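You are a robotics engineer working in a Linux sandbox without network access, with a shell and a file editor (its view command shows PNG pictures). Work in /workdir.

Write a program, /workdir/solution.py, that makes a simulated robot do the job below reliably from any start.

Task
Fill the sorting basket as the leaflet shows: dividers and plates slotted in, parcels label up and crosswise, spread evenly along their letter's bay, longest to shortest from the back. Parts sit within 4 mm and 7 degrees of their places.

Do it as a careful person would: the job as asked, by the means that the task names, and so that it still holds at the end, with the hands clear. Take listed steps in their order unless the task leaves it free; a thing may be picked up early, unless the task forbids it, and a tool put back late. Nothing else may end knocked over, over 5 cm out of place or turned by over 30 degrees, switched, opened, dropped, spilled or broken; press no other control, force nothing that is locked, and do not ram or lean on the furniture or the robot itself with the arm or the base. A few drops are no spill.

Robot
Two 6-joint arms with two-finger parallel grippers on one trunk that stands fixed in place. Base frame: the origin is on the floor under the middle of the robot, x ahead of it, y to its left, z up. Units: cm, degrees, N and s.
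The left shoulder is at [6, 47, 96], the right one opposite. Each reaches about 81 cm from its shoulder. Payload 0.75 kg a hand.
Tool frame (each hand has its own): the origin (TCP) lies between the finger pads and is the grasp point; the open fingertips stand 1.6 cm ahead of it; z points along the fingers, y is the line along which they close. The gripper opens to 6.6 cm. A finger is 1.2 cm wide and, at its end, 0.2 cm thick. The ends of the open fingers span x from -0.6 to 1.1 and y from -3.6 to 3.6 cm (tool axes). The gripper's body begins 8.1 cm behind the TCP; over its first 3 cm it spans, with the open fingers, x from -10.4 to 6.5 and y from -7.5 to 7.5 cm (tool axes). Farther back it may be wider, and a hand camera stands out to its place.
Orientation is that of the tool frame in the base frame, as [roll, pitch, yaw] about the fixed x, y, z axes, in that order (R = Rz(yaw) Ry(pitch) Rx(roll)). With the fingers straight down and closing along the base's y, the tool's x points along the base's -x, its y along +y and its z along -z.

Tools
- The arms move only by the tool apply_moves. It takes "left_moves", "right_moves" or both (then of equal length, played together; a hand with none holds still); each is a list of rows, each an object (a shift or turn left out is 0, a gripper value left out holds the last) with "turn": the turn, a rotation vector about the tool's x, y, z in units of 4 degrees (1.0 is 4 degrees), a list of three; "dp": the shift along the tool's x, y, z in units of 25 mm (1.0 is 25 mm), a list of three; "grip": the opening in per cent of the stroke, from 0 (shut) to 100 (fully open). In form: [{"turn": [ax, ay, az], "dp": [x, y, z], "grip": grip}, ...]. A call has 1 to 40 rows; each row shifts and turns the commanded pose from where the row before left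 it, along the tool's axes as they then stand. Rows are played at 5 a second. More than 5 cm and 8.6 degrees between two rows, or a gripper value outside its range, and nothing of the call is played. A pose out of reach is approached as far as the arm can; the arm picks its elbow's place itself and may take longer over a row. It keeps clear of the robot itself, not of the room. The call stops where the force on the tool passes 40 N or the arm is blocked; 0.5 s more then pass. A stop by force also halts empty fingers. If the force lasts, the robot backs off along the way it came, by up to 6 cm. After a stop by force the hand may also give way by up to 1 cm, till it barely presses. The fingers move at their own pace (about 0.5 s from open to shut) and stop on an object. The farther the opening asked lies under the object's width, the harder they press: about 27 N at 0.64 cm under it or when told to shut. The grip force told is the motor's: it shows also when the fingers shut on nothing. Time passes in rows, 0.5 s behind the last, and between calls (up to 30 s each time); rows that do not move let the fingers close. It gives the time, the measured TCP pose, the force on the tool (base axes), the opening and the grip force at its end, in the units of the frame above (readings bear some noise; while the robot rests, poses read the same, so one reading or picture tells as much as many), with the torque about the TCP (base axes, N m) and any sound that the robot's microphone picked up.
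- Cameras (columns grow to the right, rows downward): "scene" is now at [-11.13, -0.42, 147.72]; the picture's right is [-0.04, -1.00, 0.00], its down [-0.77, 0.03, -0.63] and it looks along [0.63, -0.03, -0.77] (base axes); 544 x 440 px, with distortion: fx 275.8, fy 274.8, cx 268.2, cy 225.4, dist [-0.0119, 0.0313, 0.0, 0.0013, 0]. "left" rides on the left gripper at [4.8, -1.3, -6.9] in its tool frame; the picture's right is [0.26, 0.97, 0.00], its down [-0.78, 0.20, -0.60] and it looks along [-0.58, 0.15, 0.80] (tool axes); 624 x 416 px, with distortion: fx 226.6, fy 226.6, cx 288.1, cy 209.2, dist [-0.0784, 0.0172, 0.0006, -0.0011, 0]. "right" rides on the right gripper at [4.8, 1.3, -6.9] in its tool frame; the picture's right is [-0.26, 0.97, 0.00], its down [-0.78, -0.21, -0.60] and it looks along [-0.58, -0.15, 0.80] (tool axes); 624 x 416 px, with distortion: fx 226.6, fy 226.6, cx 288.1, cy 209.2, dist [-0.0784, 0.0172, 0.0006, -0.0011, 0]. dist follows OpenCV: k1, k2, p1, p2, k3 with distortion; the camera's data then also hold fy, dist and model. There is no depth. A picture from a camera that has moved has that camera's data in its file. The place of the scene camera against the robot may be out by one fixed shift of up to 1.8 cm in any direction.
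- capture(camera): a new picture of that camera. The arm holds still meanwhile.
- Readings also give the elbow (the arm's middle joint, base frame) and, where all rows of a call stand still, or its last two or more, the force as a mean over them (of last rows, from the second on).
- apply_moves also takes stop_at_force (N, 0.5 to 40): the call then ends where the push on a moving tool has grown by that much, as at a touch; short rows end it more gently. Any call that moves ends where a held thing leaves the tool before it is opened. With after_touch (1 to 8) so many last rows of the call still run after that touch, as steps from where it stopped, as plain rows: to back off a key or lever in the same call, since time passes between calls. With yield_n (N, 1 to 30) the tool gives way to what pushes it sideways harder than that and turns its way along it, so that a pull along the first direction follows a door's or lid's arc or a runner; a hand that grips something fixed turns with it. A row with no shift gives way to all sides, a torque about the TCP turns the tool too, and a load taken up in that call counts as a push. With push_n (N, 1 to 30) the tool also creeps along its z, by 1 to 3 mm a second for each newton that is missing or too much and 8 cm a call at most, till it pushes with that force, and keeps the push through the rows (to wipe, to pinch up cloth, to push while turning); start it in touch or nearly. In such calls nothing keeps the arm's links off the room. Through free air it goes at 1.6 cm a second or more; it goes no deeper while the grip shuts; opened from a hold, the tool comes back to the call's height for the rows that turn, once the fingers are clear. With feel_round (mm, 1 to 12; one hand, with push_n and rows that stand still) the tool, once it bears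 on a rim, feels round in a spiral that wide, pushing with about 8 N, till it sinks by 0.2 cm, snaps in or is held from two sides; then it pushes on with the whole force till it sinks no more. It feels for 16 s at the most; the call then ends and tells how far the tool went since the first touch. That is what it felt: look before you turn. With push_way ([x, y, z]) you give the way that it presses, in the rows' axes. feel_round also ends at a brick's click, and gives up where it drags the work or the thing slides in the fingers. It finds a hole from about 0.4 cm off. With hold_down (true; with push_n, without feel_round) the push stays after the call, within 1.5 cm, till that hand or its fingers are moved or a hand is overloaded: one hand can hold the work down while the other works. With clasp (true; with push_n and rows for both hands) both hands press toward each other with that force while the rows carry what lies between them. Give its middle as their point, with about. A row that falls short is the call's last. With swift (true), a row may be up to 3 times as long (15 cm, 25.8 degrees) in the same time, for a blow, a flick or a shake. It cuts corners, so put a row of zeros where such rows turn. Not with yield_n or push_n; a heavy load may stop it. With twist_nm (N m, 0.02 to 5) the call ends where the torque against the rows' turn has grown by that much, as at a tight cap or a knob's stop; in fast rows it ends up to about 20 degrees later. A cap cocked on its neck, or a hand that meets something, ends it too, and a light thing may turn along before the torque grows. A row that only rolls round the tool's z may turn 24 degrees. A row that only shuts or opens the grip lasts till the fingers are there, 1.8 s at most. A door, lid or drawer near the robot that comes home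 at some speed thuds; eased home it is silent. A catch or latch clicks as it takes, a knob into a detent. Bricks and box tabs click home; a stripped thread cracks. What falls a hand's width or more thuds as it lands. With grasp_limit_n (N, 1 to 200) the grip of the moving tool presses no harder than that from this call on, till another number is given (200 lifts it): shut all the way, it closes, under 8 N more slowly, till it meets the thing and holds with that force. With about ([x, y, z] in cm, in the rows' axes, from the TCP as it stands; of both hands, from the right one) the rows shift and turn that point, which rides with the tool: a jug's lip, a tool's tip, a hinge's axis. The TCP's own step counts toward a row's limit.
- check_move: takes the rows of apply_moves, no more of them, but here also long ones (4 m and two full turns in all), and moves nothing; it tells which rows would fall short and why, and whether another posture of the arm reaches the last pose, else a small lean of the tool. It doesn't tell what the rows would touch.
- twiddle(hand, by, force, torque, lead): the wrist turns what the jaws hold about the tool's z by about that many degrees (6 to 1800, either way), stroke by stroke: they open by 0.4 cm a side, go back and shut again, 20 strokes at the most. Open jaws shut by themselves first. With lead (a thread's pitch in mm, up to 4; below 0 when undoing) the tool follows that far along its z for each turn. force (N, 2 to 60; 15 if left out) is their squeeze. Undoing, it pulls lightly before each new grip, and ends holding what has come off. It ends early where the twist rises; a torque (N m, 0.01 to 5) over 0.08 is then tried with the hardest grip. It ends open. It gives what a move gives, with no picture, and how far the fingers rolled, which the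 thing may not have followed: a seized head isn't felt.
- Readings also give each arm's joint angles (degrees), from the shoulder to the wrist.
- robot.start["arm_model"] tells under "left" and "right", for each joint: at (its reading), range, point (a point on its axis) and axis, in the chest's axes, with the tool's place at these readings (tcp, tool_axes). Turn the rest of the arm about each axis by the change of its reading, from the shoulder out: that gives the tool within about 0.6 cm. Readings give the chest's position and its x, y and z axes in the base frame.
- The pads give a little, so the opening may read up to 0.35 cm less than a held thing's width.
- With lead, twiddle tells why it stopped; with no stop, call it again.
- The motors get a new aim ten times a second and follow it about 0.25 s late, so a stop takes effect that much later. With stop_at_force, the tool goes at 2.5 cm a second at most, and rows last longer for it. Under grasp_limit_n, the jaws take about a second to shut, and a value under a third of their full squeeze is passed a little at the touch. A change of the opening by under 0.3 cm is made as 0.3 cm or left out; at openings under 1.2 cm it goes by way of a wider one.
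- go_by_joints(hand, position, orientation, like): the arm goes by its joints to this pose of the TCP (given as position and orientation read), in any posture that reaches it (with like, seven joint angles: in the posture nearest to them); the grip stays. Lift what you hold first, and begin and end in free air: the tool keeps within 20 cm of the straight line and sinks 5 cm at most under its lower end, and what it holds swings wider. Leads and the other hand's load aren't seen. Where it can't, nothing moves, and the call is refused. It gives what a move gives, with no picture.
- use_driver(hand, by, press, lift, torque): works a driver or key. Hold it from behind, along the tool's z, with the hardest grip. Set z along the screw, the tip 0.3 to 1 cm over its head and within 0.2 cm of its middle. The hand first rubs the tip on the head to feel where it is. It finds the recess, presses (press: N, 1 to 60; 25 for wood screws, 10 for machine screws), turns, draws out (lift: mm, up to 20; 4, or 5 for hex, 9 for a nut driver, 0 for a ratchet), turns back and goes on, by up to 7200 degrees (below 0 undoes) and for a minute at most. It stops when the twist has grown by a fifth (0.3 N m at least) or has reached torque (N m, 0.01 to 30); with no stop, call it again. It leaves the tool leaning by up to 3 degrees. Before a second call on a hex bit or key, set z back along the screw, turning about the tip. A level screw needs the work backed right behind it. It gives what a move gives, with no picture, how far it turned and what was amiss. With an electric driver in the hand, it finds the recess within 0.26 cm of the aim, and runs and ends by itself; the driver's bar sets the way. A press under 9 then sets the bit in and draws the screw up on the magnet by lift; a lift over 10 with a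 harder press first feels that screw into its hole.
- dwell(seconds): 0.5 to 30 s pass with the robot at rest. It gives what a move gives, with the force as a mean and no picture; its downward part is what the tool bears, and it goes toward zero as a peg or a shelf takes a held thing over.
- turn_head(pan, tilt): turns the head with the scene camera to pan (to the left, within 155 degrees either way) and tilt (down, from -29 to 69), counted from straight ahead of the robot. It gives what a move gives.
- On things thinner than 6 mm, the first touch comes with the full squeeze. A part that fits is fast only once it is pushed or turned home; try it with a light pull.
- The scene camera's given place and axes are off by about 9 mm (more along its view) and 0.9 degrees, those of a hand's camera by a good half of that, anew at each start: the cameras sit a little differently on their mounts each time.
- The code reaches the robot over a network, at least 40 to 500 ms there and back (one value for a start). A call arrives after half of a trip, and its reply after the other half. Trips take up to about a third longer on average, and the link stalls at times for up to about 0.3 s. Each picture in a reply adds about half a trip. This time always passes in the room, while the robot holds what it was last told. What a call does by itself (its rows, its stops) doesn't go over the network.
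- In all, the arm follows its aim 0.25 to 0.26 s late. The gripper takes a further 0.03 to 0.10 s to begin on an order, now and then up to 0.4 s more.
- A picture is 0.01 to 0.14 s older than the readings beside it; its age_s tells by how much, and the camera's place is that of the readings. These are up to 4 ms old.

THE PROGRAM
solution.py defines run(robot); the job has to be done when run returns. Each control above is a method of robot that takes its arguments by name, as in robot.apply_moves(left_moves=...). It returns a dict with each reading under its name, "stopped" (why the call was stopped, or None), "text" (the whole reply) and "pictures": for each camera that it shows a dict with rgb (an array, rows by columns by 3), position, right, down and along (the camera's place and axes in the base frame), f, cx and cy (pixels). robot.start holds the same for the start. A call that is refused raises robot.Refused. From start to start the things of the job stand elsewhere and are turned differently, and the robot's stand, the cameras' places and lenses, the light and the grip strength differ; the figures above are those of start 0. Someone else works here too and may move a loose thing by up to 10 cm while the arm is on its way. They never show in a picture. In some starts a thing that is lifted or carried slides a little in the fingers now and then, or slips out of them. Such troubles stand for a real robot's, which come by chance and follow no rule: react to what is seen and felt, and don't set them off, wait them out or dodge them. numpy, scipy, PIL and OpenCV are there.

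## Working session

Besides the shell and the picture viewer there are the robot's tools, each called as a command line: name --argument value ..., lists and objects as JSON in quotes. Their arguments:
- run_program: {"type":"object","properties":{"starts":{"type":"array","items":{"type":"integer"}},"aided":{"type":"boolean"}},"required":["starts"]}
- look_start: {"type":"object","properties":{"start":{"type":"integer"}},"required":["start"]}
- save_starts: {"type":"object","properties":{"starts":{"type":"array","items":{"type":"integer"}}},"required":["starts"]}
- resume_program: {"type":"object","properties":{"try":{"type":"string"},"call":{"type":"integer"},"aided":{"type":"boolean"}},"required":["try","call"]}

Start 0 reads:
time_s: 0.0
left_position: [34.55, 6.89, 100.93]
left_orientation: [179.3, -0.6, 179.8]
left_wrist_force: [-0.3, 1.2, 0.3]
left_torque: [-0.05, 0.01, 0.05]
left_width: 6.59
left_grip_force: 0.2
left_joint angles: [54.5, 28.6, 0.0, 58.7, 0.1, 93.7, 54.2]
left_elbow: [17.4, 30.98, 119.49]
right_position: [31.33, -27.79, 113.64]
right_orientation: [-179.5, -0.5, -180.0]
right_wrist_force: [0.1, -0.6, -0.6]
right_torque: [0.02, -0.04, 0.0]
right_width: 6.59
right_grip_force: 0.0
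right_joint angles: [37.2, -5.8, 0.0, 81.9, 0.0, 104.5, 37.2]
right_elbow: [8.3, -45.18, 126.41]
chest position: [0.0, -0.01, 96.0]
chest axes: [[1.0, -0.0002, 0.0], [0.0002, 1.0, 0.0], [0.0, 0.0, 1.0]]
head pan, tilt: [-2.5, 50.8]
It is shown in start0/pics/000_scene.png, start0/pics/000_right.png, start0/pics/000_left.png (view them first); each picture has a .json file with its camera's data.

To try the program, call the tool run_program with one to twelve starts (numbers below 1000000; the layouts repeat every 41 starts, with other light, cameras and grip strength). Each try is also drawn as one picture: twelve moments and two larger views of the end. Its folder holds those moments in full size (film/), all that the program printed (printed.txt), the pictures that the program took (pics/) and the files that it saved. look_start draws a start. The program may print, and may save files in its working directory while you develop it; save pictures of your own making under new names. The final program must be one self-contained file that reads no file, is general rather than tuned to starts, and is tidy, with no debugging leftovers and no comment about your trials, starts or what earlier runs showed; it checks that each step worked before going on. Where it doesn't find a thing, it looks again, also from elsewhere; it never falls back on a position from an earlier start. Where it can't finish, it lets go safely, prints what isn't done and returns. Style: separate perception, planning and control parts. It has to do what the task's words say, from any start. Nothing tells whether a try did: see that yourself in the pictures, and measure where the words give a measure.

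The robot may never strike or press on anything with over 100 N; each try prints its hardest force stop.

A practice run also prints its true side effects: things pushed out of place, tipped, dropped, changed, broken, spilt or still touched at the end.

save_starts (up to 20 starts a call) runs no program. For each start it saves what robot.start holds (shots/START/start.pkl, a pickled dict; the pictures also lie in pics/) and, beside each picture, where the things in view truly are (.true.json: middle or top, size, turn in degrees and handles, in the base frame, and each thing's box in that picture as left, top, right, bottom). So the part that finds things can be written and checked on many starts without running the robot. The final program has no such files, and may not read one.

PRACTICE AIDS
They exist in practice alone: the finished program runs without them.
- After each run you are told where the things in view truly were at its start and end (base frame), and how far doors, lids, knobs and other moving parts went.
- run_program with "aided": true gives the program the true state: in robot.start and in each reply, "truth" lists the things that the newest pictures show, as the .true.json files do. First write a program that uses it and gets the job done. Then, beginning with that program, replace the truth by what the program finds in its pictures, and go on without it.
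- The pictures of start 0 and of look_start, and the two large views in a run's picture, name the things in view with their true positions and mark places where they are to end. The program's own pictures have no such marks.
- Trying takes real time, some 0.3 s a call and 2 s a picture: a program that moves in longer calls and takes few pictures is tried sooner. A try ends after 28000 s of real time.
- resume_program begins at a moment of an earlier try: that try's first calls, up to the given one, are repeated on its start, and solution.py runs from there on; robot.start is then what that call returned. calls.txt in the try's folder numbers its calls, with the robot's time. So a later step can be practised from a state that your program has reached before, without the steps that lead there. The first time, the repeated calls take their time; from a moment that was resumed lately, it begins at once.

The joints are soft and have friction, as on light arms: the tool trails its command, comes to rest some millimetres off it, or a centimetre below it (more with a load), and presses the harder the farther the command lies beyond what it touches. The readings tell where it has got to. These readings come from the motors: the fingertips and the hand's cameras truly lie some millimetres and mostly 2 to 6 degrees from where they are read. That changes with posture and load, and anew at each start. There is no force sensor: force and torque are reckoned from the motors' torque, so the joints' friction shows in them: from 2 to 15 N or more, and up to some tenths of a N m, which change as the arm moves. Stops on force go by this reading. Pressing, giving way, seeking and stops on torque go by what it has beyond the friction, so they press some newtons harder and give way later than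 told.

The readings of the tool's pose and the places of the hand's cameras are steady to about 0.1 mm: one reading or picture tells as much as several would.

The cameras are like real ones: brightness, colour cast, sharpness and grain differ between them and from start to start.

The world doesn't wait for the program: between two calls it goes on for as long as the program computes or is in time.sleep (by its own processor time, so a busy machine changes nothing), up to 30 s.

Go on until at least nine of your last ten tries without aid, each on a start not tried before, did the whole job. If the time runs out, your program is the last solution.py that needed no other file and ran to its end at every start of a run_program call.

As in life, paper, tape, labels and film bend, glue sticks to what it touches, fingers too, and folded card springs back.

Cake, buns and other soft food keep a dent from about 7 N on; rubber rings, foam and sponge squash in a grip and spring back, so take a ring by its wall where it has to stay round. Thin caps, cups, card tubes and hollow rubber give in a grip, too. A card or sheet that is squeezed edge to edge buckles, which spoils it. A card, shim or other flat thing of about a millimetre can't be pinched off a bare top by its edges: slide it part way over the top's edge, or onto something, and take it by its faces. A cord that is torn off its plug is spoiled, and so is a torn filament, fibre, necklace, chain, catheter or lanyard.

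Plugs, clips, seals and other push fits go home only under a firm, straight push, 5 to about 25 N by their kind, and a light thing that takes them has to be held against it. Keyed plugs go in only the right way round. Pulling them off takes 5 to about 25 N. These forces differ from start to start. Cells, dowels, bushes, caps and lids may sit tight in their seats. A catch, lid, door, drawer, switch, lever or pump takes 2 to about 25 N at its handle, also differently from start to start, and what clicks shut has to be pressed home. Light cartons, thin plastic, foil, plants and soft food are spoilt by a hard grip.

```bash
cd /workdir; ls -laR . | head -50; cat start0/pics/*.json; nproc; free -g; python3 -c "import sys,numpy,scipy,cv2;print(sys.version,numpy.__version__,scipy.__version__,cv2.__version__)"
```

```text
.:
total 16
drwxr-xr-x  4 agent agent 4096 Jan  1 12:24 .
drwxr-xr-x 22 root  root  4096 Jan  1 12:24 ..
drwxr-xr-x  2 agent agent 4096 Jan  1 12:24 pics
drwxr-xr-x  3 agent agent 4096 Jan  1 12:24 start0

./pics:
total 8
drwxr-xr-x 2 agent agent 4096 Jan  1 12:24 .
drwxr-xr-x 4 agent agent 4096 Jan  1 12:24 ..

./start0:
total 12
drwxr-xr-x 3 agent agent 4096 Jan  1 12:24 .
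drwxr-xr-x 4 agent agent 4096 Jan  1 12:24 ..
drwxr-xr-x 2 agent agent 4096 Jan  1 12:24 pics

./start0/pics:
total 1040
drwxr-xr-x 2 agent agent   4096 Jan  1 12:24 .
drwxr-xr-x 3 agent agent   4096 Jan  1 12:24 ..
-rw-r--r-- 1 agent agent    272 Jan  1  1970 000_left.json
-rw-r--r-- 1 agent agent 322851 Jan  1  1970 000_left.png
-rw-r--r-- 1 agent agent    277 Jan  1  1970 000_right.json
-rw-r--r-- 1 agent agent 395671 Jan  1  1970 000_right.png
-rw-r--r-- 1 agent agent    272 Jan  1  1970 000_scene.json
-rw-r--r-- 1 agent agent 323153 Jan  1  1970 000_scene.png
{"position": [29.93, 5.58, 107.96], "right": [-0.251, 0.9679, 0.0143], "down": [0.783, 0.1944, 0.5908], "along": [0.5691, 0.1595, -0.8066], "f": 226.6, "cx": 288.1, "cy": 209.2, "fy": 226.6, "dist": [-0.0784, 0.0172, 0.0006, -0.0011, 0], "model": "radial", "age_s": 0.015}{"position": [26.68, -26.37, 120.56], "right": [0.2565, 0.9665, -0.0101], "down": [0.7805, -0.2009, 0.5921], "along": [0.5702, -0.1598, -0.8058], "f": 226.6, "cx": 288.1, "cy": 209.2, "fy": 226.6, "dist": [-0.0784, 0.0172, 0.0006, -0.0011, 0], "model": "radial", "age_s": 0.03}{"position": [-11.13, -0.42, 147.72], "right": [-0.0441, -0.999, 0.0], "down": [-0.7741, 0.0342, -0.6322], "along": [0.6316, -0.0279, -0.7748], "f": 275.8, "cx": 268.2, "cy": 225.4, "fy": 274.8, "dist": [-0.0119, 0.0313, 0.0, 0.0013, 0], "model": "radial", "age_s": 0.019}2
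               total        used        free      shared  buff/cache   available
Mem:               3           0           3           0           0           3
Swap:              0           0           0
3.13.15 (main, Aug  5 2026, 12:25:43) [GCC 15.3.0] 2.3.5 1.16.1 4.12.0
```

View /workdir/start0/pics/000_scene.png

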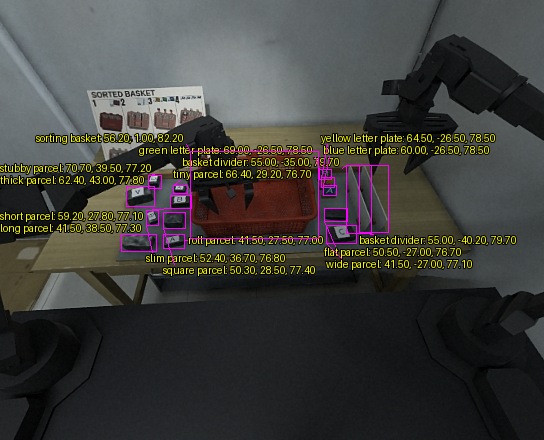

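View /workdir/start0/pics/000_left.png

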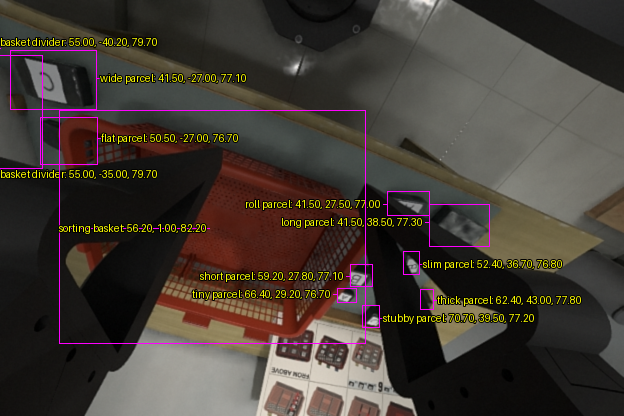

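View /workdir/start0/pics/000_right.png

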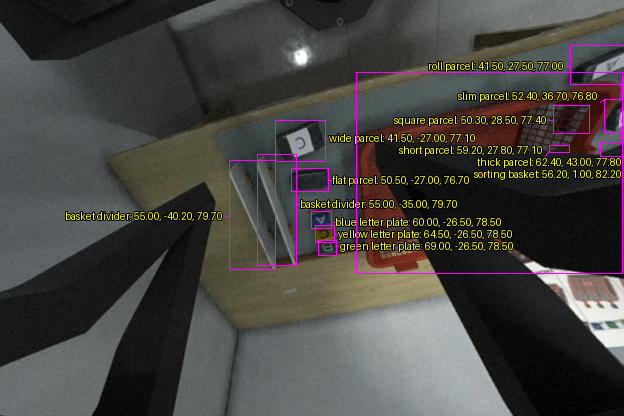

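save_starts --starts '[0,1,2,3,4,5,6,7,8,9,10,11,12,13,14,15,16,17,18,19]'

```text
shots/0: start.pkl, pics/000_scene.true.json, pics/000_right.true.json, pics/000_left.true.json
shots/1: start.pkl, pics/000_scene.true.json, pics/000_right.true.json, pics/000_left.true.json
shots/2: start.pkl, pics/000_scene.true.json, pics/000_right.true.json, pics/000_left.true.json
shots/3: start.pkl, pics/000_scene.true.json, pics/000_right.true.json, pics/000_left.true.json
shots/4: start.pkl, pics/000_scene.true.json, pics/000_right.true.json, pics/000_left.true.json
shots/5: start.pkl, pics/000_scene.true.json, pics/000_right.true.json, pics/000_left.true.json
shots/6: start.pkl, pics/000_scene.true.json, pics/000_right.true.json, pics/000_left.true.json
shots/7: start.pkl, pics/000_scene.true.json, pics/000_right.true.json, pics/000_left.true.json
shots/8: start.pkl, pics/000_scene.true.json, pics/000_right.true.json, pics/000_left.true.json
shots/9: start.pkl, pics/000_scene.true.json, pics/000_right.true.json, pics/000_left.true.json
shots/10: start.pkl, pics/000_scene.true.json, pics/000_right.true.json, pics/000_left.true.json
shots/11: start.pkl, pics/000_scene.true.json, pics/000_right.true.json, pics/000_left.true.json
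shots/12: start.pkl, pics/000_scene.true.json, pics/000_right.true.json, pics/000_left.true.json
shots/13: start.pkl, pics/000_scene.true.json, pics/000_right.true.json, pics/000_left.true.json
shots/14: start.pkl, pics/000_scene.true.json, pics/000_right.true.json, pics/000_left.true.json
shots/15: start.pkl, pics/000_scene.true.json, pics/000_right.true.json, pics/000_left.true.json
shots/16: start.pkl, pics/000_scene.true.json, pics/000_right.true.json, pics/000_left.true.json
shots/17: start.pkl, pics/000_scene.true.json, pics/000_right.true.json, pics/000_left.true.json
shots/18: start.pkl, pics/000_scene.true.json, pics/000_right.true.json, pics/000_left.true.json
shots/19: start.pkl, pics/000_scene.true.json, pics/000_right.true.json, pics/000_left.true.json
```

look_start --start 1

```text
time_s: 0.0
left_position: [28.73, -1.5, 100.85]
left_orientation: [179.1, -0.4, 179.7]
left_wrist_force: [0.2, -1.4, 0.7]
left_torque: [0.0, -0.01, -0.03]
left_width: 6.59
left_grip_force: 0.0
left_joint angles: [64.9, 42.6, 0.0, 34.4, 0.0, 104.1, 64.6]
left_elbow: [16.49, 24.71, 114.08]
right_position: [28.92, -38.99, 107.72]
right_orientation: [-179.8, -0.5, -179.9]
right_wrist_force: [0.5, -0.3, 0.1]
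right_torque: [0.01, 0.02, -0.02]
right_width: 6.59
right_grip_force: 0.1
right_joint angles: [19.2, -21.5, 0.0, 108.5, 0.0, 93.7, 19.1]
right_elbow: [0.81, -48.8, 126.12]
chest position: [0.01, -0.0, 96.01]
chest axes: [[1.0, 0.0, 0.0], [0.0, 1.0, 0.0], [0.0, 0.0, 1.0]]
head pan, tilt: [-6.5, 60.2]
pictures: runs/002_start1/pics/000_scene.png, runs/002_start1/pics/000_right.png, runs/002_start1/pics/000_left.png
```

```bash
cd /workdir; ls shots/0 shots/0/pics; cat shots/0/pics/000_scene.true.json; echo; python3 -c "
import pickle
s=pickle.load(open('shots/0/start.pkl','rb'))
for k,v in s.items():
    if k=='pictures':
        for c,p in v.items(): print(c,{a:(b if a!='rgb' else b.shape) for a,b in p.items()})
    else: print(k,repr(v))
"
```

```text
shots/0:
pics
start.pkl

shots/0/pics:
000_left.json
000_left.png
000_left.true.json
000_right.json
000_right.png
000_right.true.json
000_scene.json
000_scene.png
000_scene.true.json
{"time_s": 0.0, "things": [{"name": "basket divider", "centre": [55.0, -35.0, 79.7], "size": [0.4, 27.2, 7.8], "yaw": -90.0, "tilt": 0, "foot_top_z": [75.8, 83.6], "box": [346, 165, 371, 233]}, {"name": "basket divider", "centre": [55.0, -40.2, 79.7], "size": [0.4, 27.2, 7.8], "yaw": -90.0, "tilt": 0, "foot_top_z": [75.8, 83.6], "box": [359, 165, 388, 232]}, {"name": "blue letter plate", "centre": [60.0, -26.5, 78.5], "size": [4.0, 0.4, 5.5], "yaw": -90.0, "tilt": 0, "foot_top_z": [75.8, 81.3], "box": [323, 185, 336, 195]}, {"name": "green letter plate", "centre": [69.0, -26.5, 78.5], "size": [4.0, 0.4, 5.5], "yaw": -90.0, "tilt": 0, "foot_top_z": [75.8, 81.3], "box": [319, 169, 331, 179]}, {"name": "yellow letter plate", "centre": [64.5, -26.5, 78.5], "size": [4.0, 0.4, 5.5], "yaw": -90.0, "tilt": 0, "foot_top_z": [75.8, 81.3], "box": [321,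 177, 334, 187]}, {"name": "thick parcel", "centre": [62.4, 43.0, 77.8], "size": [8.9, 4.9, 4.0], "yaw": 108.0, "tilt": 0, "foot_top_z": [75.8, 79.8], "box": [126, 186, 154, 206]}, {"name": "flat parcel", "centre": [50.5, -27.0, 76.7], "size": [7.7, 4.1, 1.9], "yaw": -98.0, "tilt": 180, "foot_top_z": [75.8, 77.7], "box": [324, 208, 347, 221]}, {"name": "roll parcel", "centre": [41.5, 27.5, 77.0], "size": [6.5, 3.0, 2.4], "yaw": -78.0, "tilt": 0, "foot_top_z": [75.8, 78.2], "box": [163, 234, 184, 248]}, {"name": "tiny parcel", "centre": [66.4, 29.2, 76.7], "size": [4.7, 2.9, 1.8], "yaw": -94.0, "tilt": 0, "foot_top_z": [75.8, 77.6], "box": [173, 185, 187, 193]}, {"name": "long parcel", "centre": [41.5, 38.5, 77.3], "size": [9.1, 4.5, 3.0], "yaw": -95.0, "tilt": 180, "foot_top_z": [75.8, 78.8], "box": [121, 234, 156, 251]}, {"name": "short parcel", "centre": [59.2, 27.8, 77.1], "size": [6.9, 3.9, 2.6], "yaw": -86.0, "tilt": 0, "foot_top_z": [75.8, 78.4], "box": [170, 195, 191, 208]}, {"name": "slim parcel", "centre": [52.4, 36.7, 76.8], "size": [5.5, 2.9, 2.0], "yaw": -155.0, "tilt": 0, "foot_top_z": [75.8, 77.8], "box": [146, 210, 158, 225]}, {"name": "wide parcel", "centre": [41.5, -27.0, 77.1], "size": [8.5, 5.3, 2.6], "yaw": -83.0, "tilt": 0, "foot_top_z": [75.8, 78.4], "box": [326, 225, 356, 243]}, {"name": "square parcel", "centre": [50.3, 28.5, 77.4], "size": [6.1, 4.9, 3.2], "yaw": -94.0, "tilt": 180, "foot_top_z": [75.8, 79.0], "box": [163, 212, 185, 228]}, {"name": "stubby parcel", "centre": [70.7, 39.5, 77.2], "size": [4.9, 3.3, 2.8], "yaw": 0.0, "tilt": 0, "foot_top_z": [75.8, 78.6], "box": [148, 175, 161, 188]}, {"name": "sorting basket", "centre": [56.2, 1.0, 82.2], "size": [39.4, 31.4, 12.8], "yaw": -90.0, "tilt": 0, "foot_top_z": [75.8, 88.6], "box": [190,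 151, 318, 238]}]}
stopped None
text 'time_s: 0.0\nleft_position: [34.55, 6.89, 100.93]\nleft_orientation: [179.3, -0.6, 179.8]\nleft_wrist_force: [-0.3, 1.2, 0.3]\nleft_torque: [-0.05, 0.01, 0.05]\nleft_width: 6.59\nleft_grip_force: 0.2\nleft_joint angles: [54.5, 28.6, 0.0, 58.7, 0.1, 93.7, 54.2]\nleft_elbow: [17.4, 30.98, 119.49]\nright_position: [31.33, -27.79, 113.64]\nright_orientation: [-179.5, -0.5, -180.0]\nright_wrist_force: [0.1, -0.6, -0.6]\nright_torque: [0.02, -0.04, 0.0]\nright_width: 6.59\nright_grip_force: 0.0\nright_joint angles: [37.2, -5.8, 0.0, 81.9, 0.0, 104.5, 37.2]\nright_elbow: [8.3, -45.18, 126.41]\nchest position: [0.0, -0.01, 96.0]\nchest axes: [[1.0, -0.0002, 0.0], [0.0002, 1.0, 0.0], [0.0, 0.0, 1.0]]\nhead pan, tilt: [-2.5, 50.8]'
time_s 0.0
left_position [34.55, 6.89, 100.93]
left_orientation [179.3, -0.6, 179.8]
left_wrist_force [-0.3, 1.2, 0.3]
left_torque [-0.05, 0.01, 0.05]
left_width 6.59
left_grip_force 0.2
left_joint angles [54.5, 28.6, 0.0, 58.7, 0.1, 93.7, 54.2]
left_elbow [17.4, 30.98, 119.49]
right_position [31.33, -27.79, 113.64]
right_orientation [-179.5, -0.5, -180.0]
right_wrist_force [0.1, -0.6, -0.6]
right_torque [0.02, -0.04, 0.0]
right_width 6.59
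right_grip_force 0.0
right_joint angles [37.2, -5.8, 0.0, 81.9, 0.0, 104.5, 37.2]
right_elbow [8.3, -45.18, 126.41]
chest position [0.0, -0.01, 96.0]
chest axes [[1.0, -0.0002, 0.0], [0.0002, 1.0, 0.0], [0.0, 0.0, 1.0]]
head pan, tilt [-2.5, 50.8]
scene {'position': array([-11.13,  -0.42, 147.72]), 'right': array([-0.0441, -0.999 ,  0.    ]), 'down': array([-0.7741,  0.0342, -0.6322]), 'along': array([ 0.6316, -0.0279, -0.7748]), 'f': 275.8, 'cx': 268.2, 'cy': 225.4, 'fy': 274.8, 'dist': array([-0.0119,  0.0313,  0.    ,  0.0013,  0.    ]), 'model': 'radial', 'age_s': 0.019, 'rgb': (440, 544, 3)}
right {'position': array([ 26.68, -26.37, 120.56]), 'right': array([ 0.2565,  0.9665, -0.0101]), 'down': array([ 0.7805, -0.2009,  0.5921]), 'along': array([ 0.5702, -0.1598, -0.8058]), 'f': 226.6, 'cx': 288.1, 'cy': 209.2, 'fy': 226.6, 'dist': array([-0.0784,  0.0172,  0.0006, -0.0011,  0.    ]), 'model': 'radial', 'age_s': 0.03, 'rgb': (416, 624, 3)}
left {'position': array([ 29.93,   5.58, 107.96]), 'right': array([-0.251 ,  0.9679,  0.0143]), 'down': array([0.783 , 0.1944, 0.5908]), 'along': array([ 0.5691,  0.1595, -0.8066]), 'f': 226.6, 'cx': 288.1, 'cy': 209.2, 'fy': 226.6, 'dist': array([-0.0784,  0.0172,  0.0006, -0.0011,  0.    ]), 'model': 'radial', 'age_s': 0.015, 'rgb': (416, 624, 3)}
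arm_model {'left': {'at': [54.51, 28.62, 0.0, 58.66, 0.11, 93.69, 54.23], 'range': [[-175.0, 175.0], [-104.0, 70.0], [0.0, 0.0], [2.0, 178.0], [-175.0, 175.0], [-105.0, 126.0], [-175.0, 175.0]], 'point': [[6.0, 47.0, -4.81], [6.0, 47.0, 0.0], [6.0, 47.0, 0.0], [17.38, 31.04, 23.48], [28.98, 14.78, 24.43], [34.78, 6.64, 24.9], [34.66, 6.78, 14.43]], 'axis': [[0.0, 0.0, -1.0], [0.8142, 0.5806, 0.0], [0.0, 0.0, 0.0], [0.8142, 0.5806, 0.0], [-0.5799, 0.8133, -0.0475], [0.8142, 0.5805, -0.0019], [0.0113, -0.0126, 0.9999]], 'slides': [False, False, False, False, False, False, False], 'tcp': [34.56, 6.9, 4.93], 'tool_axes': [[-0.9999, 0.0041, 0.0106], [0.0043, 0.9999, 0.0126], [-0.0105, 0.0126, -0.9999]]}, 'right': {'at': [37.23, -5.77, 0.0, 81.95, -0.04, 104.52, 37.16], 'range': [[-175.0, 175.0], [-104.0, 70.0], [0.0, 0.0], [2.0, 178.0], [-175.0, 175.0], [-105.0, 126.0], [-175.0, 175.0]], 'point': [[6.0, -47.0, -4.8], [6.0, -47.0, 0.0], [6.0, -47.0, 0.0], [8.32, -45.24, 30.45], [23.78, -33.49, 35.23], [31.51, -27.62, 37.62], [31.41, -27.7, 27.14]], 'axis': [[0.0, 0.0, 1.0], [-0.605, 0.7962, 0.0], [0.0, 0.0, 0.0], [-0.605, 0.7962, 0.0], [0.7731, 0.5875, 0.239], [-0.6049, 0.7963, -0.0007], [-0.0091, -0.0079, -0.9999]], 'slides': [False, False, False, False, False, False, False], 'tcp': [31.33, -27.77, 17.64], 'tool_axes': [[-1.0, -0.0002, 0.0083], [-0.0003, 1.0, -0.0079], [-0.0083, -0.0079, -0.9999]]}}
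```

View /workdir/runs/002_start1/pics/000_scene.png

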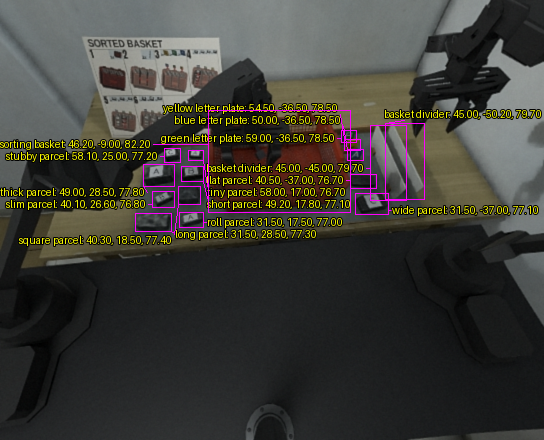

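save_starts --starts '[20,21,22,23,24,25,26,27,28,29,30,31,32,33,34,35,36,37,38,39]'

```text
shots/20: start.pkl, pics/000_scene.true.json, pics/000_right.true.json, pics/000_left.true.json
shots/21: start.pkl, pics/000_scene.true.json, pics/000_right.true.json, pics/000_left.true.json
shots/22: start.pkl, pics/000_scene.true.json, pics/000_right.true.json, pics/000_left.true.json
shots/23: start.pkl, pics/000_scene.true.json, pics/000_right.true.json, pics/000_left.true.json
shots/24: start.pkl, pics/000_scene.true.json, pics/000_right.true.json, pics/000_left.true.json
shots/25: start.pkl, pics/000_scene.true.json, pics/000_right.true.json, pics/000_left.true.json
shots/26: start.pkl, pics/000_scene.true.json, pics/000_right.true.json, pics/000_left.true.json
shots/27: start.pkl, pics/000_scene.true.json, pics/000_right.true.json, pics/000_left.true.json
shots/28: start.pkl, pics/000_scene.true.json, pics/000_right.true.json, pics/000_left.true.json
shots/29: start.pkl, pics/000_scene.true.json, pics/000_right.true.json, pics/000_left.true.json
shots/30: start.pkl, pics/000_scene.true.json, pics/000_right.true.json, pics/000_left.true.json
shots/31: start.pkl, pics/000_scene.true.json, pics/000_right.true.json, pics/000_left.true.json
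shots/32: start.pkl, pics/000_scene.true.json, pics/000_right.true.json, pics/000_left.true.json
shots/33: start.pkl, pics/000_scene.true.json, pics/000_right.true.json, pics/000_left.true.json
shots/34: start.pkl, pics/000_scene.true.json, pics/000_right.true.json, pics/000_left.true.json
shots/35: start.pkl, pics/000_scene.true.json, pics/000_right.true.json, pics/000_left.true.json
shots/36: start.pkl, pics/000_scene.true.json, pics/000_right.true.json, pics/000_left.true.json
shots/37: start.pkl, pics/000_scene.true.json, pics/000_right.true.json, pics/000_left.true.json
shots/38: start.pkl, pics/000_scene.true.json, pics/000_right.true.json, pics/000_left.true.json
shots/39: start.pkl, pics/000_scene.true.json, pics/000_right.true.json, pics/000_left.true.json
```

```bash
cd /workdir; cat > show_truth.py <<'E'
import json,sys,glob,pickle
for s in map(int,sys.argv[1:]):
    T={}
    for c in ['scene','left','right']:
        for t in json.load(open(f'shots/{s}/pics/000_{c}.true.json'))['things']:
            T[(t['name'],tuple(t['centre']))]=t
    st=pickle.load(open(f'shots/{s}/start.pkl','rb'))
    print('== start',s,st['left_position'],st['right_position'],st['head pan, tilt'], st['chest position'])
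    b=[t for t in T.values() if 'basket'==t['name'][-6:]][0]
    for k in sorted(T):
        t=T[k]
        print('  %-20s'%t['name'],t['centre'],'rel',[round(t['centre'][i]-b['centre'][i],1) for i in range(2)],t['size'],t['yaw'],t['tilt'],{a:b for a,b in t.items() if a not in('name','centre','size','yaw','tilt','box','foot_top_z')})
E
python3 show_truth.py 0 1 2 3 4 5
```

```text
== start 0 [34.55, 6.89, 100.93] [31.33, -27.79, 113.64] [-2.5, 50.8] [0.0, -0.01, 96.0]
  basket divider       [55.0, -40.2, 79.7] rel [-1.2, -41.2] [0.4, 27.2, 7.8] -90.0 0 {}
  basket divider       [55.0, -35.0, 79.7] rel [-1.2, -36.0] [0.4, 27.2, 7.8] -90.0 0 {}
  blue letter plate    [60.0, -26.5, 78.5] rel [3.8, -27.5] [4.0, 0.4, 5.5] -90.0 0 {}
  flat parcel          [50.5, -27.0, 76.7] rel [-5.7, -28.0] [7.7, 4.1, 1.9] -98.0 180 {}
  green letter plate   [69.0, -26.5, 78.5] rel [12.8, -27.5] [4.0, 0.4, 5.5] -90.0 0 {}
  long parcel          [41.5, 38.5, 77.3] rel [-14.7, 37.5] [9.1, 4.5, 3.0] -95.0 180 {}
  roll parcel          [41.5, 27.5, 77.0] rel [-14.7, 26.5] [6.5, 3.0, 2.4] -78.0 0 {}
  short parcel         [59.2, 27.8, 77.1] rel [3.0, 26.8] [6.9, 3.9, 2.6] -86.0 0 {}
  slim parcel          [52.4, 36.7, 76.8] rel [-3.8, 35.7] [5.5, 2.9, 2.0] -155.0 0 {}
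  sorting basket       [56.2, 1.0, 82.2] rel [0.0, 0.0] [39.4, 31.4, 12.8] -90.0 0 {}
  square parcel        [50.3, 28.5, 77.4] rel [-5.9, 27.5] [6.1, 4.9, 3.2] -94.0 180 {}
  stubby parcel        [70.7, 39.5, 77.2] rel [14.5, 38.5] [4.9, 3.3, 2.8] 0.0 0 {}
  thick parcel         [62.4, 43.0, 77.8] rel [6.2, 42.0] [8.9, 4.9, 4.0] 108.0 0 {}
  tiny parcel          [66.4, 29.2, 76.7] rel [10.2, 28.2] [4.7, 2.9, 1.8] -94.0 0 {}
  wide parcel          [41.5, -27.0, 77.1] rel [-14.7, -28.0] [8.5, 5.3, 2.6] -83.0 0 {}
  yellow letter plate  [64.5, -26.5, 78.5] rel [8.3, -27.5] [4.0, 0.4, 5.5] -90.0 0 {}
== start 1 [28.73, -1.5, 100.85] [28.92, -38.99, 107.72] [-6.5, 60.2] [0.01, -0.0, 96.01]
  basket divider       [45.0, -50.2, 79.7] rel [-1.2, -41.2] [0.4, 27.2, 7.8] -90.0 0 {}
  basket divider       [45.0, -45.0, 79.7] rel [-1.2, -36.0] [0.4, 27.2, 7.8] -90.0 0 {}
  blue letter plate    [50.0, -36.5, 78.5] rel [3.8, -27.5] [4.0, 0.4, 5.5] -90.0 0 {}
  flat parcel          [40.5, -37.0, 76.7] rel [-5.7, -28.0] [7.7, 4.1, 1.9] -98.0 180 {}
  green letter plate   [59.0, -36.5, 78.5] rel [12.8, -27.5] [4.0, 0.4, 5.5] -90.0 0 {}
  long parcel          [31.5, 28.5, 77.3] rel [-14.7, 37.5] [9.1, 4.5, 3.0] -95.0 180 {}
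  roll parcel          [31.5, 17.5, 77.0] rel [-14.7, 26.5] [6.5, 3.0, 2.4] -78.0 0 {}
  short parcel         [49.2, 17.8, 77.1] rel [3.0, 26.8] [6.9, 3.9, 2.6] -86.0 0 {}
  slim parcel          [40.1, 26.6, 76.8] rel [-6.1, 35.6] [5.5, 2.9, 2.0] -63.0 0 {}
  sorting basket       [46.2, -9.0, 82.2] rel [0.0, 0.0] [39.4, 31.4, 12.8] -90.0 0 {}
  square parcel        [40.3, 18.5, 77.4] rel [-5.9, 27.5] [6.1, 4.9, 3.2] -94.0 180 {}
  stubby parcel        [58.1, 25.0, 77.2] rel [11.9, 34.0] [4.9, 3.3, 2.8] -81.0 0 {}
  thick parcel         [49.0, 28.5, 77.8] rel [2.8, 37.5] [8.9, 4.9, 4.0] -84.0 0 {}
  tiny parcel          [58.0, 17.0, 76.7] rel [11.8, 26.0] [4.7, 2.9, 1.8] -100.0 0 {}
  wide parcel          [31.5, -37.0, 77.1] rel [-14.7, -28.0] [8.5, 5.3, 2.6] -83.0 0 {}
  yellow letter plate  [54.5, -36.5, 78.5] rel [8.3, -27.5] [4.0, 0.4, 5.5] -90.0 0 {}
== start 2 [27.89, 7.38, 106.87] [33.66, -24.73, 108.71] [9.8, 58.1] [-0.01, 0.01, 96.0]
  basket divider       [45.0, -35.2, 79.7] rel [-1.2, -41.2] [0.4, 27.2, 7.8] -90.0 0 {}
  basket divider       [45.0, -30.0, 79.7] rel [-1.2, -36.0] [0.4, 27.2, 7.8] -90.0 0 {}
  blue letter plate    [50.0, -21.5, 78.5] rel [3.8, -27.5] [4.0, 0.4, 5.5] -90.0 0 {}
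  flat parcel          [40.5, -22.0, 76.7] rel [-5.7, -28.0] [7.7, 4.1, 1.9] -98.0 180 {}
  green letter plate   [59.0, -21.5, 78.5] rel [12.8, -27.5] [4.0, 0.4, 5.5] -90.0 0 {}
  long parcel          [31.5, 43.5, 77.3] rel [-14.7, 37.5] [9.1, 4.5, 3.0] -95.0 180 {}
  roll parcel          [33.4, 32.7, 77.0] rel [-12.8, 26.7] [6.5, 3.0, 2.4] -101.0 0 {}
  short parcel         [49.2, 32.8, 77.1] rel [3.0, 26.8] [6.9, 3.9, 2.6] -86.0 0 {}
  slim parcel          [39.5, 42.7, 76.8] rel [-6.7, 36.7] [5.5, 2.9, 2.0] -89.0 0 {}
  sorting basket       [46.2, 6.0, 82.2] rel [0.0, 0.0] [39.4, 31.4, 12.8] -90.0 0 {}
  square parcel        [40.3, 33.5, 77.4] rel [-5.9, 27.5] [6.1, 4.9, 3.2] -94.0 180 {}
  stubby parcel        [58.2, 44.0, 77.2] rel [12.0, 38.0] [4.9, 3.3, 2.8] -75.0 0 {}
  thick parcel         [47.8, 45.1, 77.8] rel [1.6, 39.1] [8.9, 4.9, 4.0] 35.0 0 {}
  tiny parcel          [56.6, 35.9, 76.7] rel [10.4, 29.9] [4.7, 2.9, 1.8] -123.0 0 {}
  wide parcel          [31.5, -22.0, 77.1] rel [-14.7, -28.0] [8.5, 5.3, 2.6] -83.0 0 {}
  yellow letter plate  [54.5, -21.5, 78.5] rel [8.3, -27.5] [4.0, 0.4, 5.5] -90.0 0 {}
== start 3 [37.63, 64.8, 103.83] [29.62, -19.38, 113.68] [-2.7, 41.0] [0.01, 0.01, 95.99]Traceback (most recent call last):
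  File "/workdir/show_truth.py", line 9, in <module>
    b=[t for t in T.values() if 'basket'==t['name'][-6:]][0]
      ~~~~~~~~~~~~~~~~~~~~~~~~~~~~~~~~~~~~~~~~~~~~~~~~~~~^^^
IndexError: list index out of range
```

```bash
cd /workdir; cat > show_all.py <<'E'
import json,sys,glob,pickle,collections
import numpy as np
rows=collections.defaultdict(list)
for s in range(40):
    T={}
    for c in ['scene','left','right']:
        for t in json.load(open(f'shots/{s}/pics/000_{c}.true.json'))['things']:
            T[(t['name'],tuple(t['centre']))]=t
    st=pickle.load(open(f'shots/{s}/start.pkl','rb'))
    b=[t for t in T.values() if t['name']=='sorting basket']
    print(s,st['left_position'],st['right_position'],st['head pan, tilt'],len(T),[ (t['centre'],t['yaw']) for t in b], st['left_orientation'])
    if b:
        for k,t in T.items():
            rows[t['name']].append((s,round(t['centre'][0]-b[0]['centre'][0],1),round(t['centre'][1]-b[0]['centre'][1],1),t['centre'][2],t['yaw'],t['tilt'],tuple(t['size'])))
for n,r in rows.items():
    print(n, set(x[-1] for x in r))
    c=collections.Counter(x[1:-1] for x in r)
    print('   ',c.most_common())
E
python3 show_all.py
```

```text
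0 [34.55, 6.89, 100.93] [31.33, -27.79, 113.64] [-2.5, 50.8] 16 [([56.2, 1.0, 82.2], -90.0)] [179.3, -0.6, 179.8]
1 [28.73, -1.5, 100.85] [28.92, -38.99, 107.72] [-6.5, 60.2] 16 [([46.2, -9.0, 82.2], -90.0)] [179.1, -0.4, 179.7]
2 [27.89, 7.38, 106.87] [33.66, -24.73, 108.71] [9.8, 58.1] 16 [([46.2, 6.0, 82.2], -90.0)] [179.1, -0.5, 179.8]
3 [37.63, 64.8, 103.83] [29.62, -19.38, 113.68] [-2.7, 41.0] 15 [] [-179.4, -1.5, -179.9]
4 [34.55, 6.94, 100.89] [33.94, -24.38, 108.58] [1.8, 44.6] 16 [([61.2, 1.0, 82.2], -90.0)] [179.2, -0.5, 179.7]
5 [28.82, 0.57, 106.41] [33.11, -29.9, 104.81] [-3.9, 55.5] 16 [([51.2, -4.0, 82.2], -90.0)] [179.1, -0.5, 179.6]
6 [28.76, -1.02, 100.79] [41.39, -37.48, 107.28] [-9.1, 52.7] 16 [([51.2, -4.0, 82.2], -90.0)] [179.0, -0.4, 179.6]
7 [35.16, 0.49, 100.73] [30.21, -36.92, 111.75] [-8.0, 52.3] 16 [([56.2, -9.0, 82.2], -90.0)] [179.1, -0.7, 179.6]
8 [35.09, 3.05, 100.8] [35.26, -33.8, 105.42] [7.6, 51.6] 16 [([46.2, 1.0, 82.2], -90.0)] [179.0, -0.6, 179.7]
9 [28.26, 5.65, 105.78] [41.14, -30.99, 107.07] [10.6, 49.5] 16 [([51.2, 6.0, 82.2], -90.0)] [179.3, -0.5, 179.7]
10 [33.17, 12.01, 100.96] [40.91, -22.36, 100.98] [6.6, 45.7] 16 [([56.2, 6.0, 82.2], -90.0)] [179.4, -0.6, 179.8]
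11 [35.2, 0.88, 100.79] [34.81, -30.95, 112.02] [-6.4, 53.4] 16 [([46.2, -4.0, 82.2], -90.0)] [179.1, -0.6, 179.7]
12 [39.56, 47.06, 103.52] [35.23, -36.96, 108.71] [-14.1, 59.7] 16 [([41.2, -9.0, 82.2], -90.0)] [-179.9, -0.8, -179.9]
13 [34.5, 7.25, 103.32] [29.27, -19.74, 110.36] [7.4, 56.0] 16 [([46.2, 6.0, 82.2], -90.0)] [179.1, -0.6, 179.7]
14 [28.75, 2.0, 103.65] [31.84, -27.14, 111.46] [4.6, 46.9] 16 [([51.2, 1.0, 82.2], -90.0)] [179.1, -0.4, 179.7]
15 [39.56, 46.95, 103.55] [27.49, -39.14, 114.14] [-6.4, 48.8] 15 [] [179.9, -0.7, -180.0]
16 [28.75, -1.41, 100.8] [30.83, -28.32, 112.35] [-13.7, 47.1] 16 [([56.2, -9.0, 82.2], -90.0)] [179.1, -0.4, 179.7]
17 [39.9, 59.6, 99.36] [36.81, -34.58, 108.72] [1.0, 46.9] 16 [([46.2, -4.0, 82.2], -90.0)] [-179.5, -1.6, -179.9]
18 [39.41, 60.86, 99.96] [37.57, -36.21, 104.04] [2.1, 52.1] 16 [] [-179.4, -1.5, -179.8]
19 [39.4, 60.81, 99.88] [35.45, -28.99, 111.31] [-1.7, 49.3] 16 [([51.2, -4.0, 82.2], -90.0)] [-179.3, -1.6, -179.9]
20 [28.62, -2.72, 100.81] [39.33, -45.0, 108.04] [-14.0, 52.0] 16 [([41.2, -14.0, 82.2], -90.0)] [179.1, -0.4, 179.6]
21 [28.8, -0.06, 103.49] [31.91, -37.39, 110.9] [-5.2, 55.4] 16 [([41.2, -4.0, 82.2], -90.0)] [179.1, -0.5, 179.6]
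22 [38.98, 61.9, 99.72] [33.68, -29.64, 111.51] [-1.3, 38.4] 15 [] [-179.3, -1.5, -179.8]
23 [37.93, 63.95, 99.9] [42.04, -38.66, 106.44] [-1.9, 56.1] 16 [] [-179.2, -1.5, -179.9]
24 [35.14, 2.96, 100.79] [35.13, -30.41, 106.73] [-7.9, 52.4] 16 [([56.2, -4.0, 82.2], -90.0)] [179.1, -0.6, 179.7]
25 [34.25, 8.35, 100.93] [31.25, -27.76, 113.95] [5.2, 49.5] 16 [([56.2, 1.0, 82.2], -90.0)] [179.3, -0.5, 179.6]
26 [35.19, 1.59, 100.79] [32.16, -26.62, 104.44] [-2.4, 41.3] 16 [([51.2, -4.0, 82.2], -90.0)] [179.1, -0.5, 179.7]
27 [28.75, -0.36, 100.83] [33.95, -47.58, 109.62] [-17.8, 48.2] 16 [([41.2, -14.0, 82.2], -90.0)] [179.1, -0.5, 179.7]
28 [34.49, 7.02, 100.86] [37.55, -25.57, 107.25] [2.0, 48.8] 16 [([46.2, 1.0, 82.2], -90.0)] [179.2, -0.6, 179.7]
29 [28.72, -0.99, 100.85] [37.84, -36.85, 107.0] [-8.6, 42.4] 16 [([56.2, -9.0, 82.2], -90.0)] [179.1, -0.5, 179.6]
30 [40.13, 59.08, 99.85] [33.83, -42.13, 107.12] [-13.3, 43.6] 15 [] [-179.5, -1.6, -179.9]
31 [34.92, 4.5, 100.86] [34.05, -32.48, 104.81] [2.5, 54.4] 16 [([41.2, 1.0, 82.2], -90.0)] [179.2, -0.5, 179.7]
32 [37.51, 64.76, 99.56] [42.3, -27.36, 103.7] [8.5, 37.4] 16 [([56.2, 1.0, 82.2], -90.0)] [-179.3, -1.5, -179.9]
33 [28.72, 1.66, 103.51] [36.3, -43.42, 105.01] [-2.8, 56.2] 16 [([46.2, -4.0, 82.2], -90.0)] [179.1, -0.6, 179.7]
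34 [34.27, 8.37, 100.91] [43.22, -34.82, 103.96] [9.5, 42.3] 16 [([46.2, 6.0, 82.2], -90.0)] [179.3, -0.6, 179.7]
35 [28.79, 0.28, 105.85] [35.39, -45.92, 105.06] [-11.4, 58.0] 16 [([51.2, -9.0, 82.2], -90.0)] [179.2, -0.4, 179.6]
36 [35.12, 2.17, 100.83] [31.37, -39.07, 109.09] [-6.2, 44.0] 16 [([46.2, -4.0, 82.2], -90.0)] [179.2, -0.6, 179.7]
37 [28.72, -2.21, 100.97] [42.36, -39.97, 105.99] [-7.3, 45.3] 16 [([46.2, -4.0, 82.2], -90.0)] [179.4, -0.3, 179.6]
38 [28.18, 6.01, 106.43] [38.55, -26.15, 105.83] [13.0, 56.8] 16 [([56.2, 6.0, 82.2], -90.0)] [179.2, -0.5, 179.8]
39 [28.64, -2.53, 100.76] [39.37, -42.05, 109.0] [-13.8, 53.1] 16 [([51.2, -14.0, 82.2], -90.0)] [179.0, -0.5, 179.6]
basket divider {(0.4, 27.2, 7.8)}
    [((-1.2, -36.0, 79.7, -90.0, 0), 34), ((-1.2, -41.2, 79.7, -90.0, 0), 34)]
blue letter plate {(4.0, 0.4, 5.5)}
    [((3.8, -27.5, 78.5, -90.0, 0), 34)]
green letter plate {(4.0, 0.4, 5.5)}
    [((12.8, -27.5, 78.5, -90.0, 0), 34)]
yellow letter plate {(4.0, 0.4, 5.5)}
    [((8.3, -27.5, 78.5, -90.0, 0), 34)]
thick parcel {(8.9, 4.9, 4.0)}
    [((2.8, 37.5, 77.8, -84.0, 0), 20), ((6.2, 42.0, 77.8, 108.0, 0), 1), ((1.6, 39.1, 77.8, 35.0, 0), 1), ((4.6, 38.9, 77.8, -116.0, 0), 1), ((1.6, 40.2, 77.8, 81.0, 0), 1), ((1.9, 39.7, 77.8, -73.0, 0), 1), ((1.1, 37.8, 77.8, -103.0, 0), 1), ((4.7, 41.1, 77.8, 78.0, 0), 1), ((1.3, 41.7, 77.8, -98.0, 0), 1), ((2.9, 41.0, 77.8, -67.0, 0), 1), ((3.7, 34.7, 77.8, 4.0, 0), 1), ((2.3, 38.4, 77.8, 50.0, 0), 1), ((2.3, 40.8, 77.8, 93.0, 0), 1), ((3.0, 41.5, 77.8, 0.0, 0), 1), ((0.8, 38.1, 77.8, -24.0, 0), 1)]
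flat parcel {(7.7, 4.1, 1.9)}
    [((-5.7, -28.0, 76.7, -98.0, 180), 34)]
roll parcel {(6.5, 3.0, 2.4)}
    [((-14.7, 26.5, 77.0, -78.0, 0), 28), ((-12.8, 26.7, 77.0, -101.0, 0), 1), ((-13.9, 27.7, 77.0, -130.0, 0), 1), ((-12.9, 25.2, 77.0, -112.0, 0), 1), ((-6.9, 33.7, 77.0, -177.0, 0), 1), ((-12.2, 25.1, 77.0, -101.0, 0), 1), ((-12.7, 26.6, 77.0, -66.0, 0), 1)]
tiny parcel {(4.7, 2.9, 1.8)}
    [((11.8, 26.0, 76.7, -100.0, 0), 16), ((10.2, 28.2, 76.7, -94.0, 0), 1), ((10.4, 29.9, 76.7, -123.0, 0), 1), ((10.7, 29.2, 76.7, -165.0, 0), 1), ((8.5, 28.6, 76.7, 94.0, 0), 1), ((11.0, 27.7, 76.7, -101.0, 0), 1), ((8.5, 26.4, 76.7, -94.0, 0), 1), ((10.8, 30.1, 76.7, 2.0, 0), 1), ((9.4, 25.8, 76.7, -154.0, 0), 1), ((9.3, 26.6, 76.7, 98.0, 0), 1), ((9.5, 25.3, 76.7, -35.0, 0), 1), ((8.6, 38.4, 76.7, -65.0, 0), 1), ((10.8, 25.0, 76.7, 6.0, 0), 1), ((10.9, 29.3, 76.7, -137.0, 0), 1), ((10.7, 31.1, 76.7, -154.0, 0), 1), ((11.5, 28.7, 76.7, 79.0, 0), 1), ((11.7, 30.6, 76.7, 174.0, 0), 1), ((10.3, 30.8, 76.7, -49.0, 0), 1)]
long parcel {(9.1, 4.5, 3.0)}
    [((-14.7, 37.5, 77.3, -95.0, 180), 34)]
short parcel {(6.9, 3.9, 2.6)}
    [((3.0, 26.8, 77.1, -86.0, 0), 22), ((1.4, 26.2, 77.1, -74.0, 0), 1), ((3.6, 28.2, 77.1, -72.0, 0), 1), ((4.7, 27.4, 77.1, 68.0, 0), 1), ((3.5, 31.0, 77.1, -90.0, 0), 1), ((1.5, 27.1, 77.1, -68.0, 0), 1), ((2.1, 29.0, 77.1, -2.0, 0), 1), ((-6.9, 40.9, 77.1, -161.0, 0), 1), ((5.5, 26.8, 77.1, -73.0, 0), 1), ((1.7, 25.1, 77.1, 179.0, 0), 1), ((2.5, 28.0, 77.1, -1.0, 0), 1), ((4.4, 27.5, 77.1, -116.0, 0), 1), ((0.4, 26.1, 77.1, -87.0, 0), 1)]
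slim parcel {(5.5, 2.9, 2.0)}
    [((-6.0, 38.5, 76.8, -104.0, 0), 9), ((-3.8, 35.7, 76.8, -155.0, 0), 1), ((-6.1, 35.6, 76.8, -63.0, 0), 1), ((-6.7, 36.7, 76.8, -89.0, 0), 1), ((-4.6, 41.9, 76.8, 18.0, 0), 1), ((-7.8, 37.9, 76.8, 16.0, 0), 1), ((-5.5, 37.0, 76.8, 69.0, 0), 1), ((-5.5, 41.0, 76.8, -33.0, 0), 1), ((-6.3, 35.4, 76.8, -107.0, 0), 1), ((-6.4, 41.9, 76.8, 42.0, 0), 1), ((-4.9, 36.6, 76.8, -60.0, 0), 1), ((-6.2, 40.2, 76.8, 53.0, 0), 1), ((-7.5, 37.2, 76.8, 89.0, 0), 1), ((-4.6, 38.2, 76.8, 166.0, 0), 1), ((-5.2, 35.6, 76.8, -170.0, 0), 1), ((-5.7, 33.8, 76.8, 3.0, 0), 1), ((-4.5, 41.2, 76.8, -101.0, 0), 1), ((-4.3, 35.5, 76.8, 76.0, 0), 1), ((-5.6, 34.3, 76.8, -11.0, 0), 1), ((-6.8, 35.9, 76.8, -7.0, 0), 1), ((-6.6, 41.6, 76.8, -174.0, 0), 1), ((-7.8, 37.9, 76.8, -104.0, 0), 1), ((-6.4, 41.6, 76.8, 97.0, 0), 1), ((-3.5, 36.3, 76.8, 90.0, 0), 1), ((-5.3, 35.8, 76.8, -128.0, 0), 1), ((-7.7, 35.0, 76.8, 96.0, 0), 1)]
wide parcel {(8.5, 5.3, 2.6)}
    [((-14.7, -28.0, 77.1, -83.0, 0), 32), ((-18.5, -29.7, 77.1, -87.0, 0), 1), ((-18.1, -28.0, 77.1, 87.0, 0), 1)]
square parcel {(6.1, 4.9, 3.2)}
    [((-5.9, 27.5, 77.4, -94.0, 180), 34)]
stubby parcel {(4.9, 3.3, 2.8)}
    [((12.0, 38.0, 77.2, -75.0, 0), 17), ((14.5, 38.5, 77.2, 0.0, 0), 1), ((11.9, 34.0, 77.2, -81.0, 0), 1), ((12.8, 35.9, 77.2, -111.0, 0), 1), ((12.7, 35.1, 77.2, -145.0, 0), 1), ((14.9, 26.7, 77.2, 89.0, 0), 1), ((14.2, 34.9, 77.2, -164.0, 0), 1), ((12.4, 39.2, 77.2, -145.0, 0), 1), ((14.4, 34.5, 77.2, 95.0, 0), 1), ((13.3, 34.6, 77.2, 43.0, 0), 1), ((11.9, 33.4, 77.2, -36.0, 0), 1), ((3.6, 45.1, 76.9, 103.0, 17), 1), ((14.2, 33.6, 77.2, -8.0, 0), 1), ((20.5, 13.2, 76.4, -50.0, 0), 1), ((14.2, 33.9, 77.2, -49.0, 0), 1), ((14.2, 36.2, 77.2, 20.0, 0), 1)]
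sorting basket {(39.4, 31.4, 12.8)}
    [((0.0, 0.0, 82.2, -90.0, 0), 34)]
parcel kit board {(88.0, 38.0, 3.8)}
    [((-1.2, 0.0, 76.9, -90.0, 0), 3)]
```

```bash
cd /workdir; mkdir -p tmp; cat > mont.py <<'E'
import sys,cv2,numpy as np
def mont(files,out,cols=2,scale=1.0,gain=1.0):
    ims=[cv2.imread(f) if isinstance(f,str) else f for f in files]
    h=max(i.shape[0] for i in ims); w=max(i.shape[1] for i in ims)
    rows=(len(ims)+cols-1)//cols
    M=np.zeros((rows*h,cols*w,3),np.uint8)
    for k,i in enumerate(ims):
        M[(k//cols)*h:(k//cols)*h+i.shape[0],(k%cols)*w:(k%cols)*w+i.shape[1]]=i
    if scale!=1: M=cv2.resize(M,None,fx=scale,fy=scale,interpolation=cv2.INTER_CUBIC if scale>1 else cv2.INTER_AREA)
    if gain!=1: M=(255*(M/255.)**(1/gain)).astype(np.uint8)
    cv2.imwrite(out,M)
if __name__=='__main__':
    mont(sys.argv[5:],sys.argv[1],int(sys.argv[2]),float(sys.argv[3]),float(sys.argv[4]))
E
python3 mont.py tmp/m.png 3 1 1.3 shots/{3,15,18,22,23,30}/pics/000_scene.png
python3 - <<'E'
import json
for s in (3,15,18,22,23,30):
    for c in ['scene']:
        T=json.load(open(f'/workdir/shots/{s}/pics/000_{c}.true.json'))['things']
        print(s,[(t['name'][:6],t['centre'][:2],t['yaw'],t['tilt']) for t in T])
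E
```

```text
3 [('basket', [55.0, -35.0], -90.0, 0), ('basket', [55.0, -40.2], -90.0, 0), ('blue l', [60.0, -26.5], -90.0, 0), ('green ', [69.0, -26.5], -90.0, 0), ('yellow', [64.5, -26.5], -90.0, 0), ('thick ', [59.4, 39.4], -18.0, 0), ('flat p', [50.5, -27.0], -98.0, 180), ('roll p', [41.5, 27.5], -78.0, 0), ('tiny p', [68.0, 27.0], -100.0, 0), ('long p', [41.5, 38.5], -95.0, 180), ('short ', [60.8, 28.1], -72.0, 0), ('slim p', [50.2, 39.5], -104.0, 0), ('wide p', [41.5, -27.0], -83.0, 0), ('square', [50.3, 28.5], -94.0, 180), ('stubby', [68.2, 39.0], -75.0, 0)]
15 [('basket', [50.0, -50.0], -90.0, 0), ('basket', [50.0, -55.2], -90.0, 0), ('blue l', [55.0, -41.5], -90.0, 0), ('green ', [64.0, -41.5], -90.0, 0), ('yellow', [59.5, -41.5], -90.0, 0), ('thick ', [54.0, 23.5], -84.0, 0), ('flat p', [45.5, -42.0], -98.0, 180), ('roll p', [36.5, 12.5], -78.0, 0), ('tiny p', [63.0, 12.0], -100.0, 0), ('long p', [36.5, 23.5], -95.0, 180), ('short ', [54.2, 12.8], -86.0, 0), ('slim p', [44.7, 21.5], -81.0, 0), ('wide p', [36.5, -42.0], -83.0, 0), ('square', [45.3, 13.5], -94.0, 180), ('stubby', [63.2, 24.0], -75.0, 0)]Traceback (most recent call last):
  File "<stdin>", line 5, in <module>
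KeyError: 'yaw'
```

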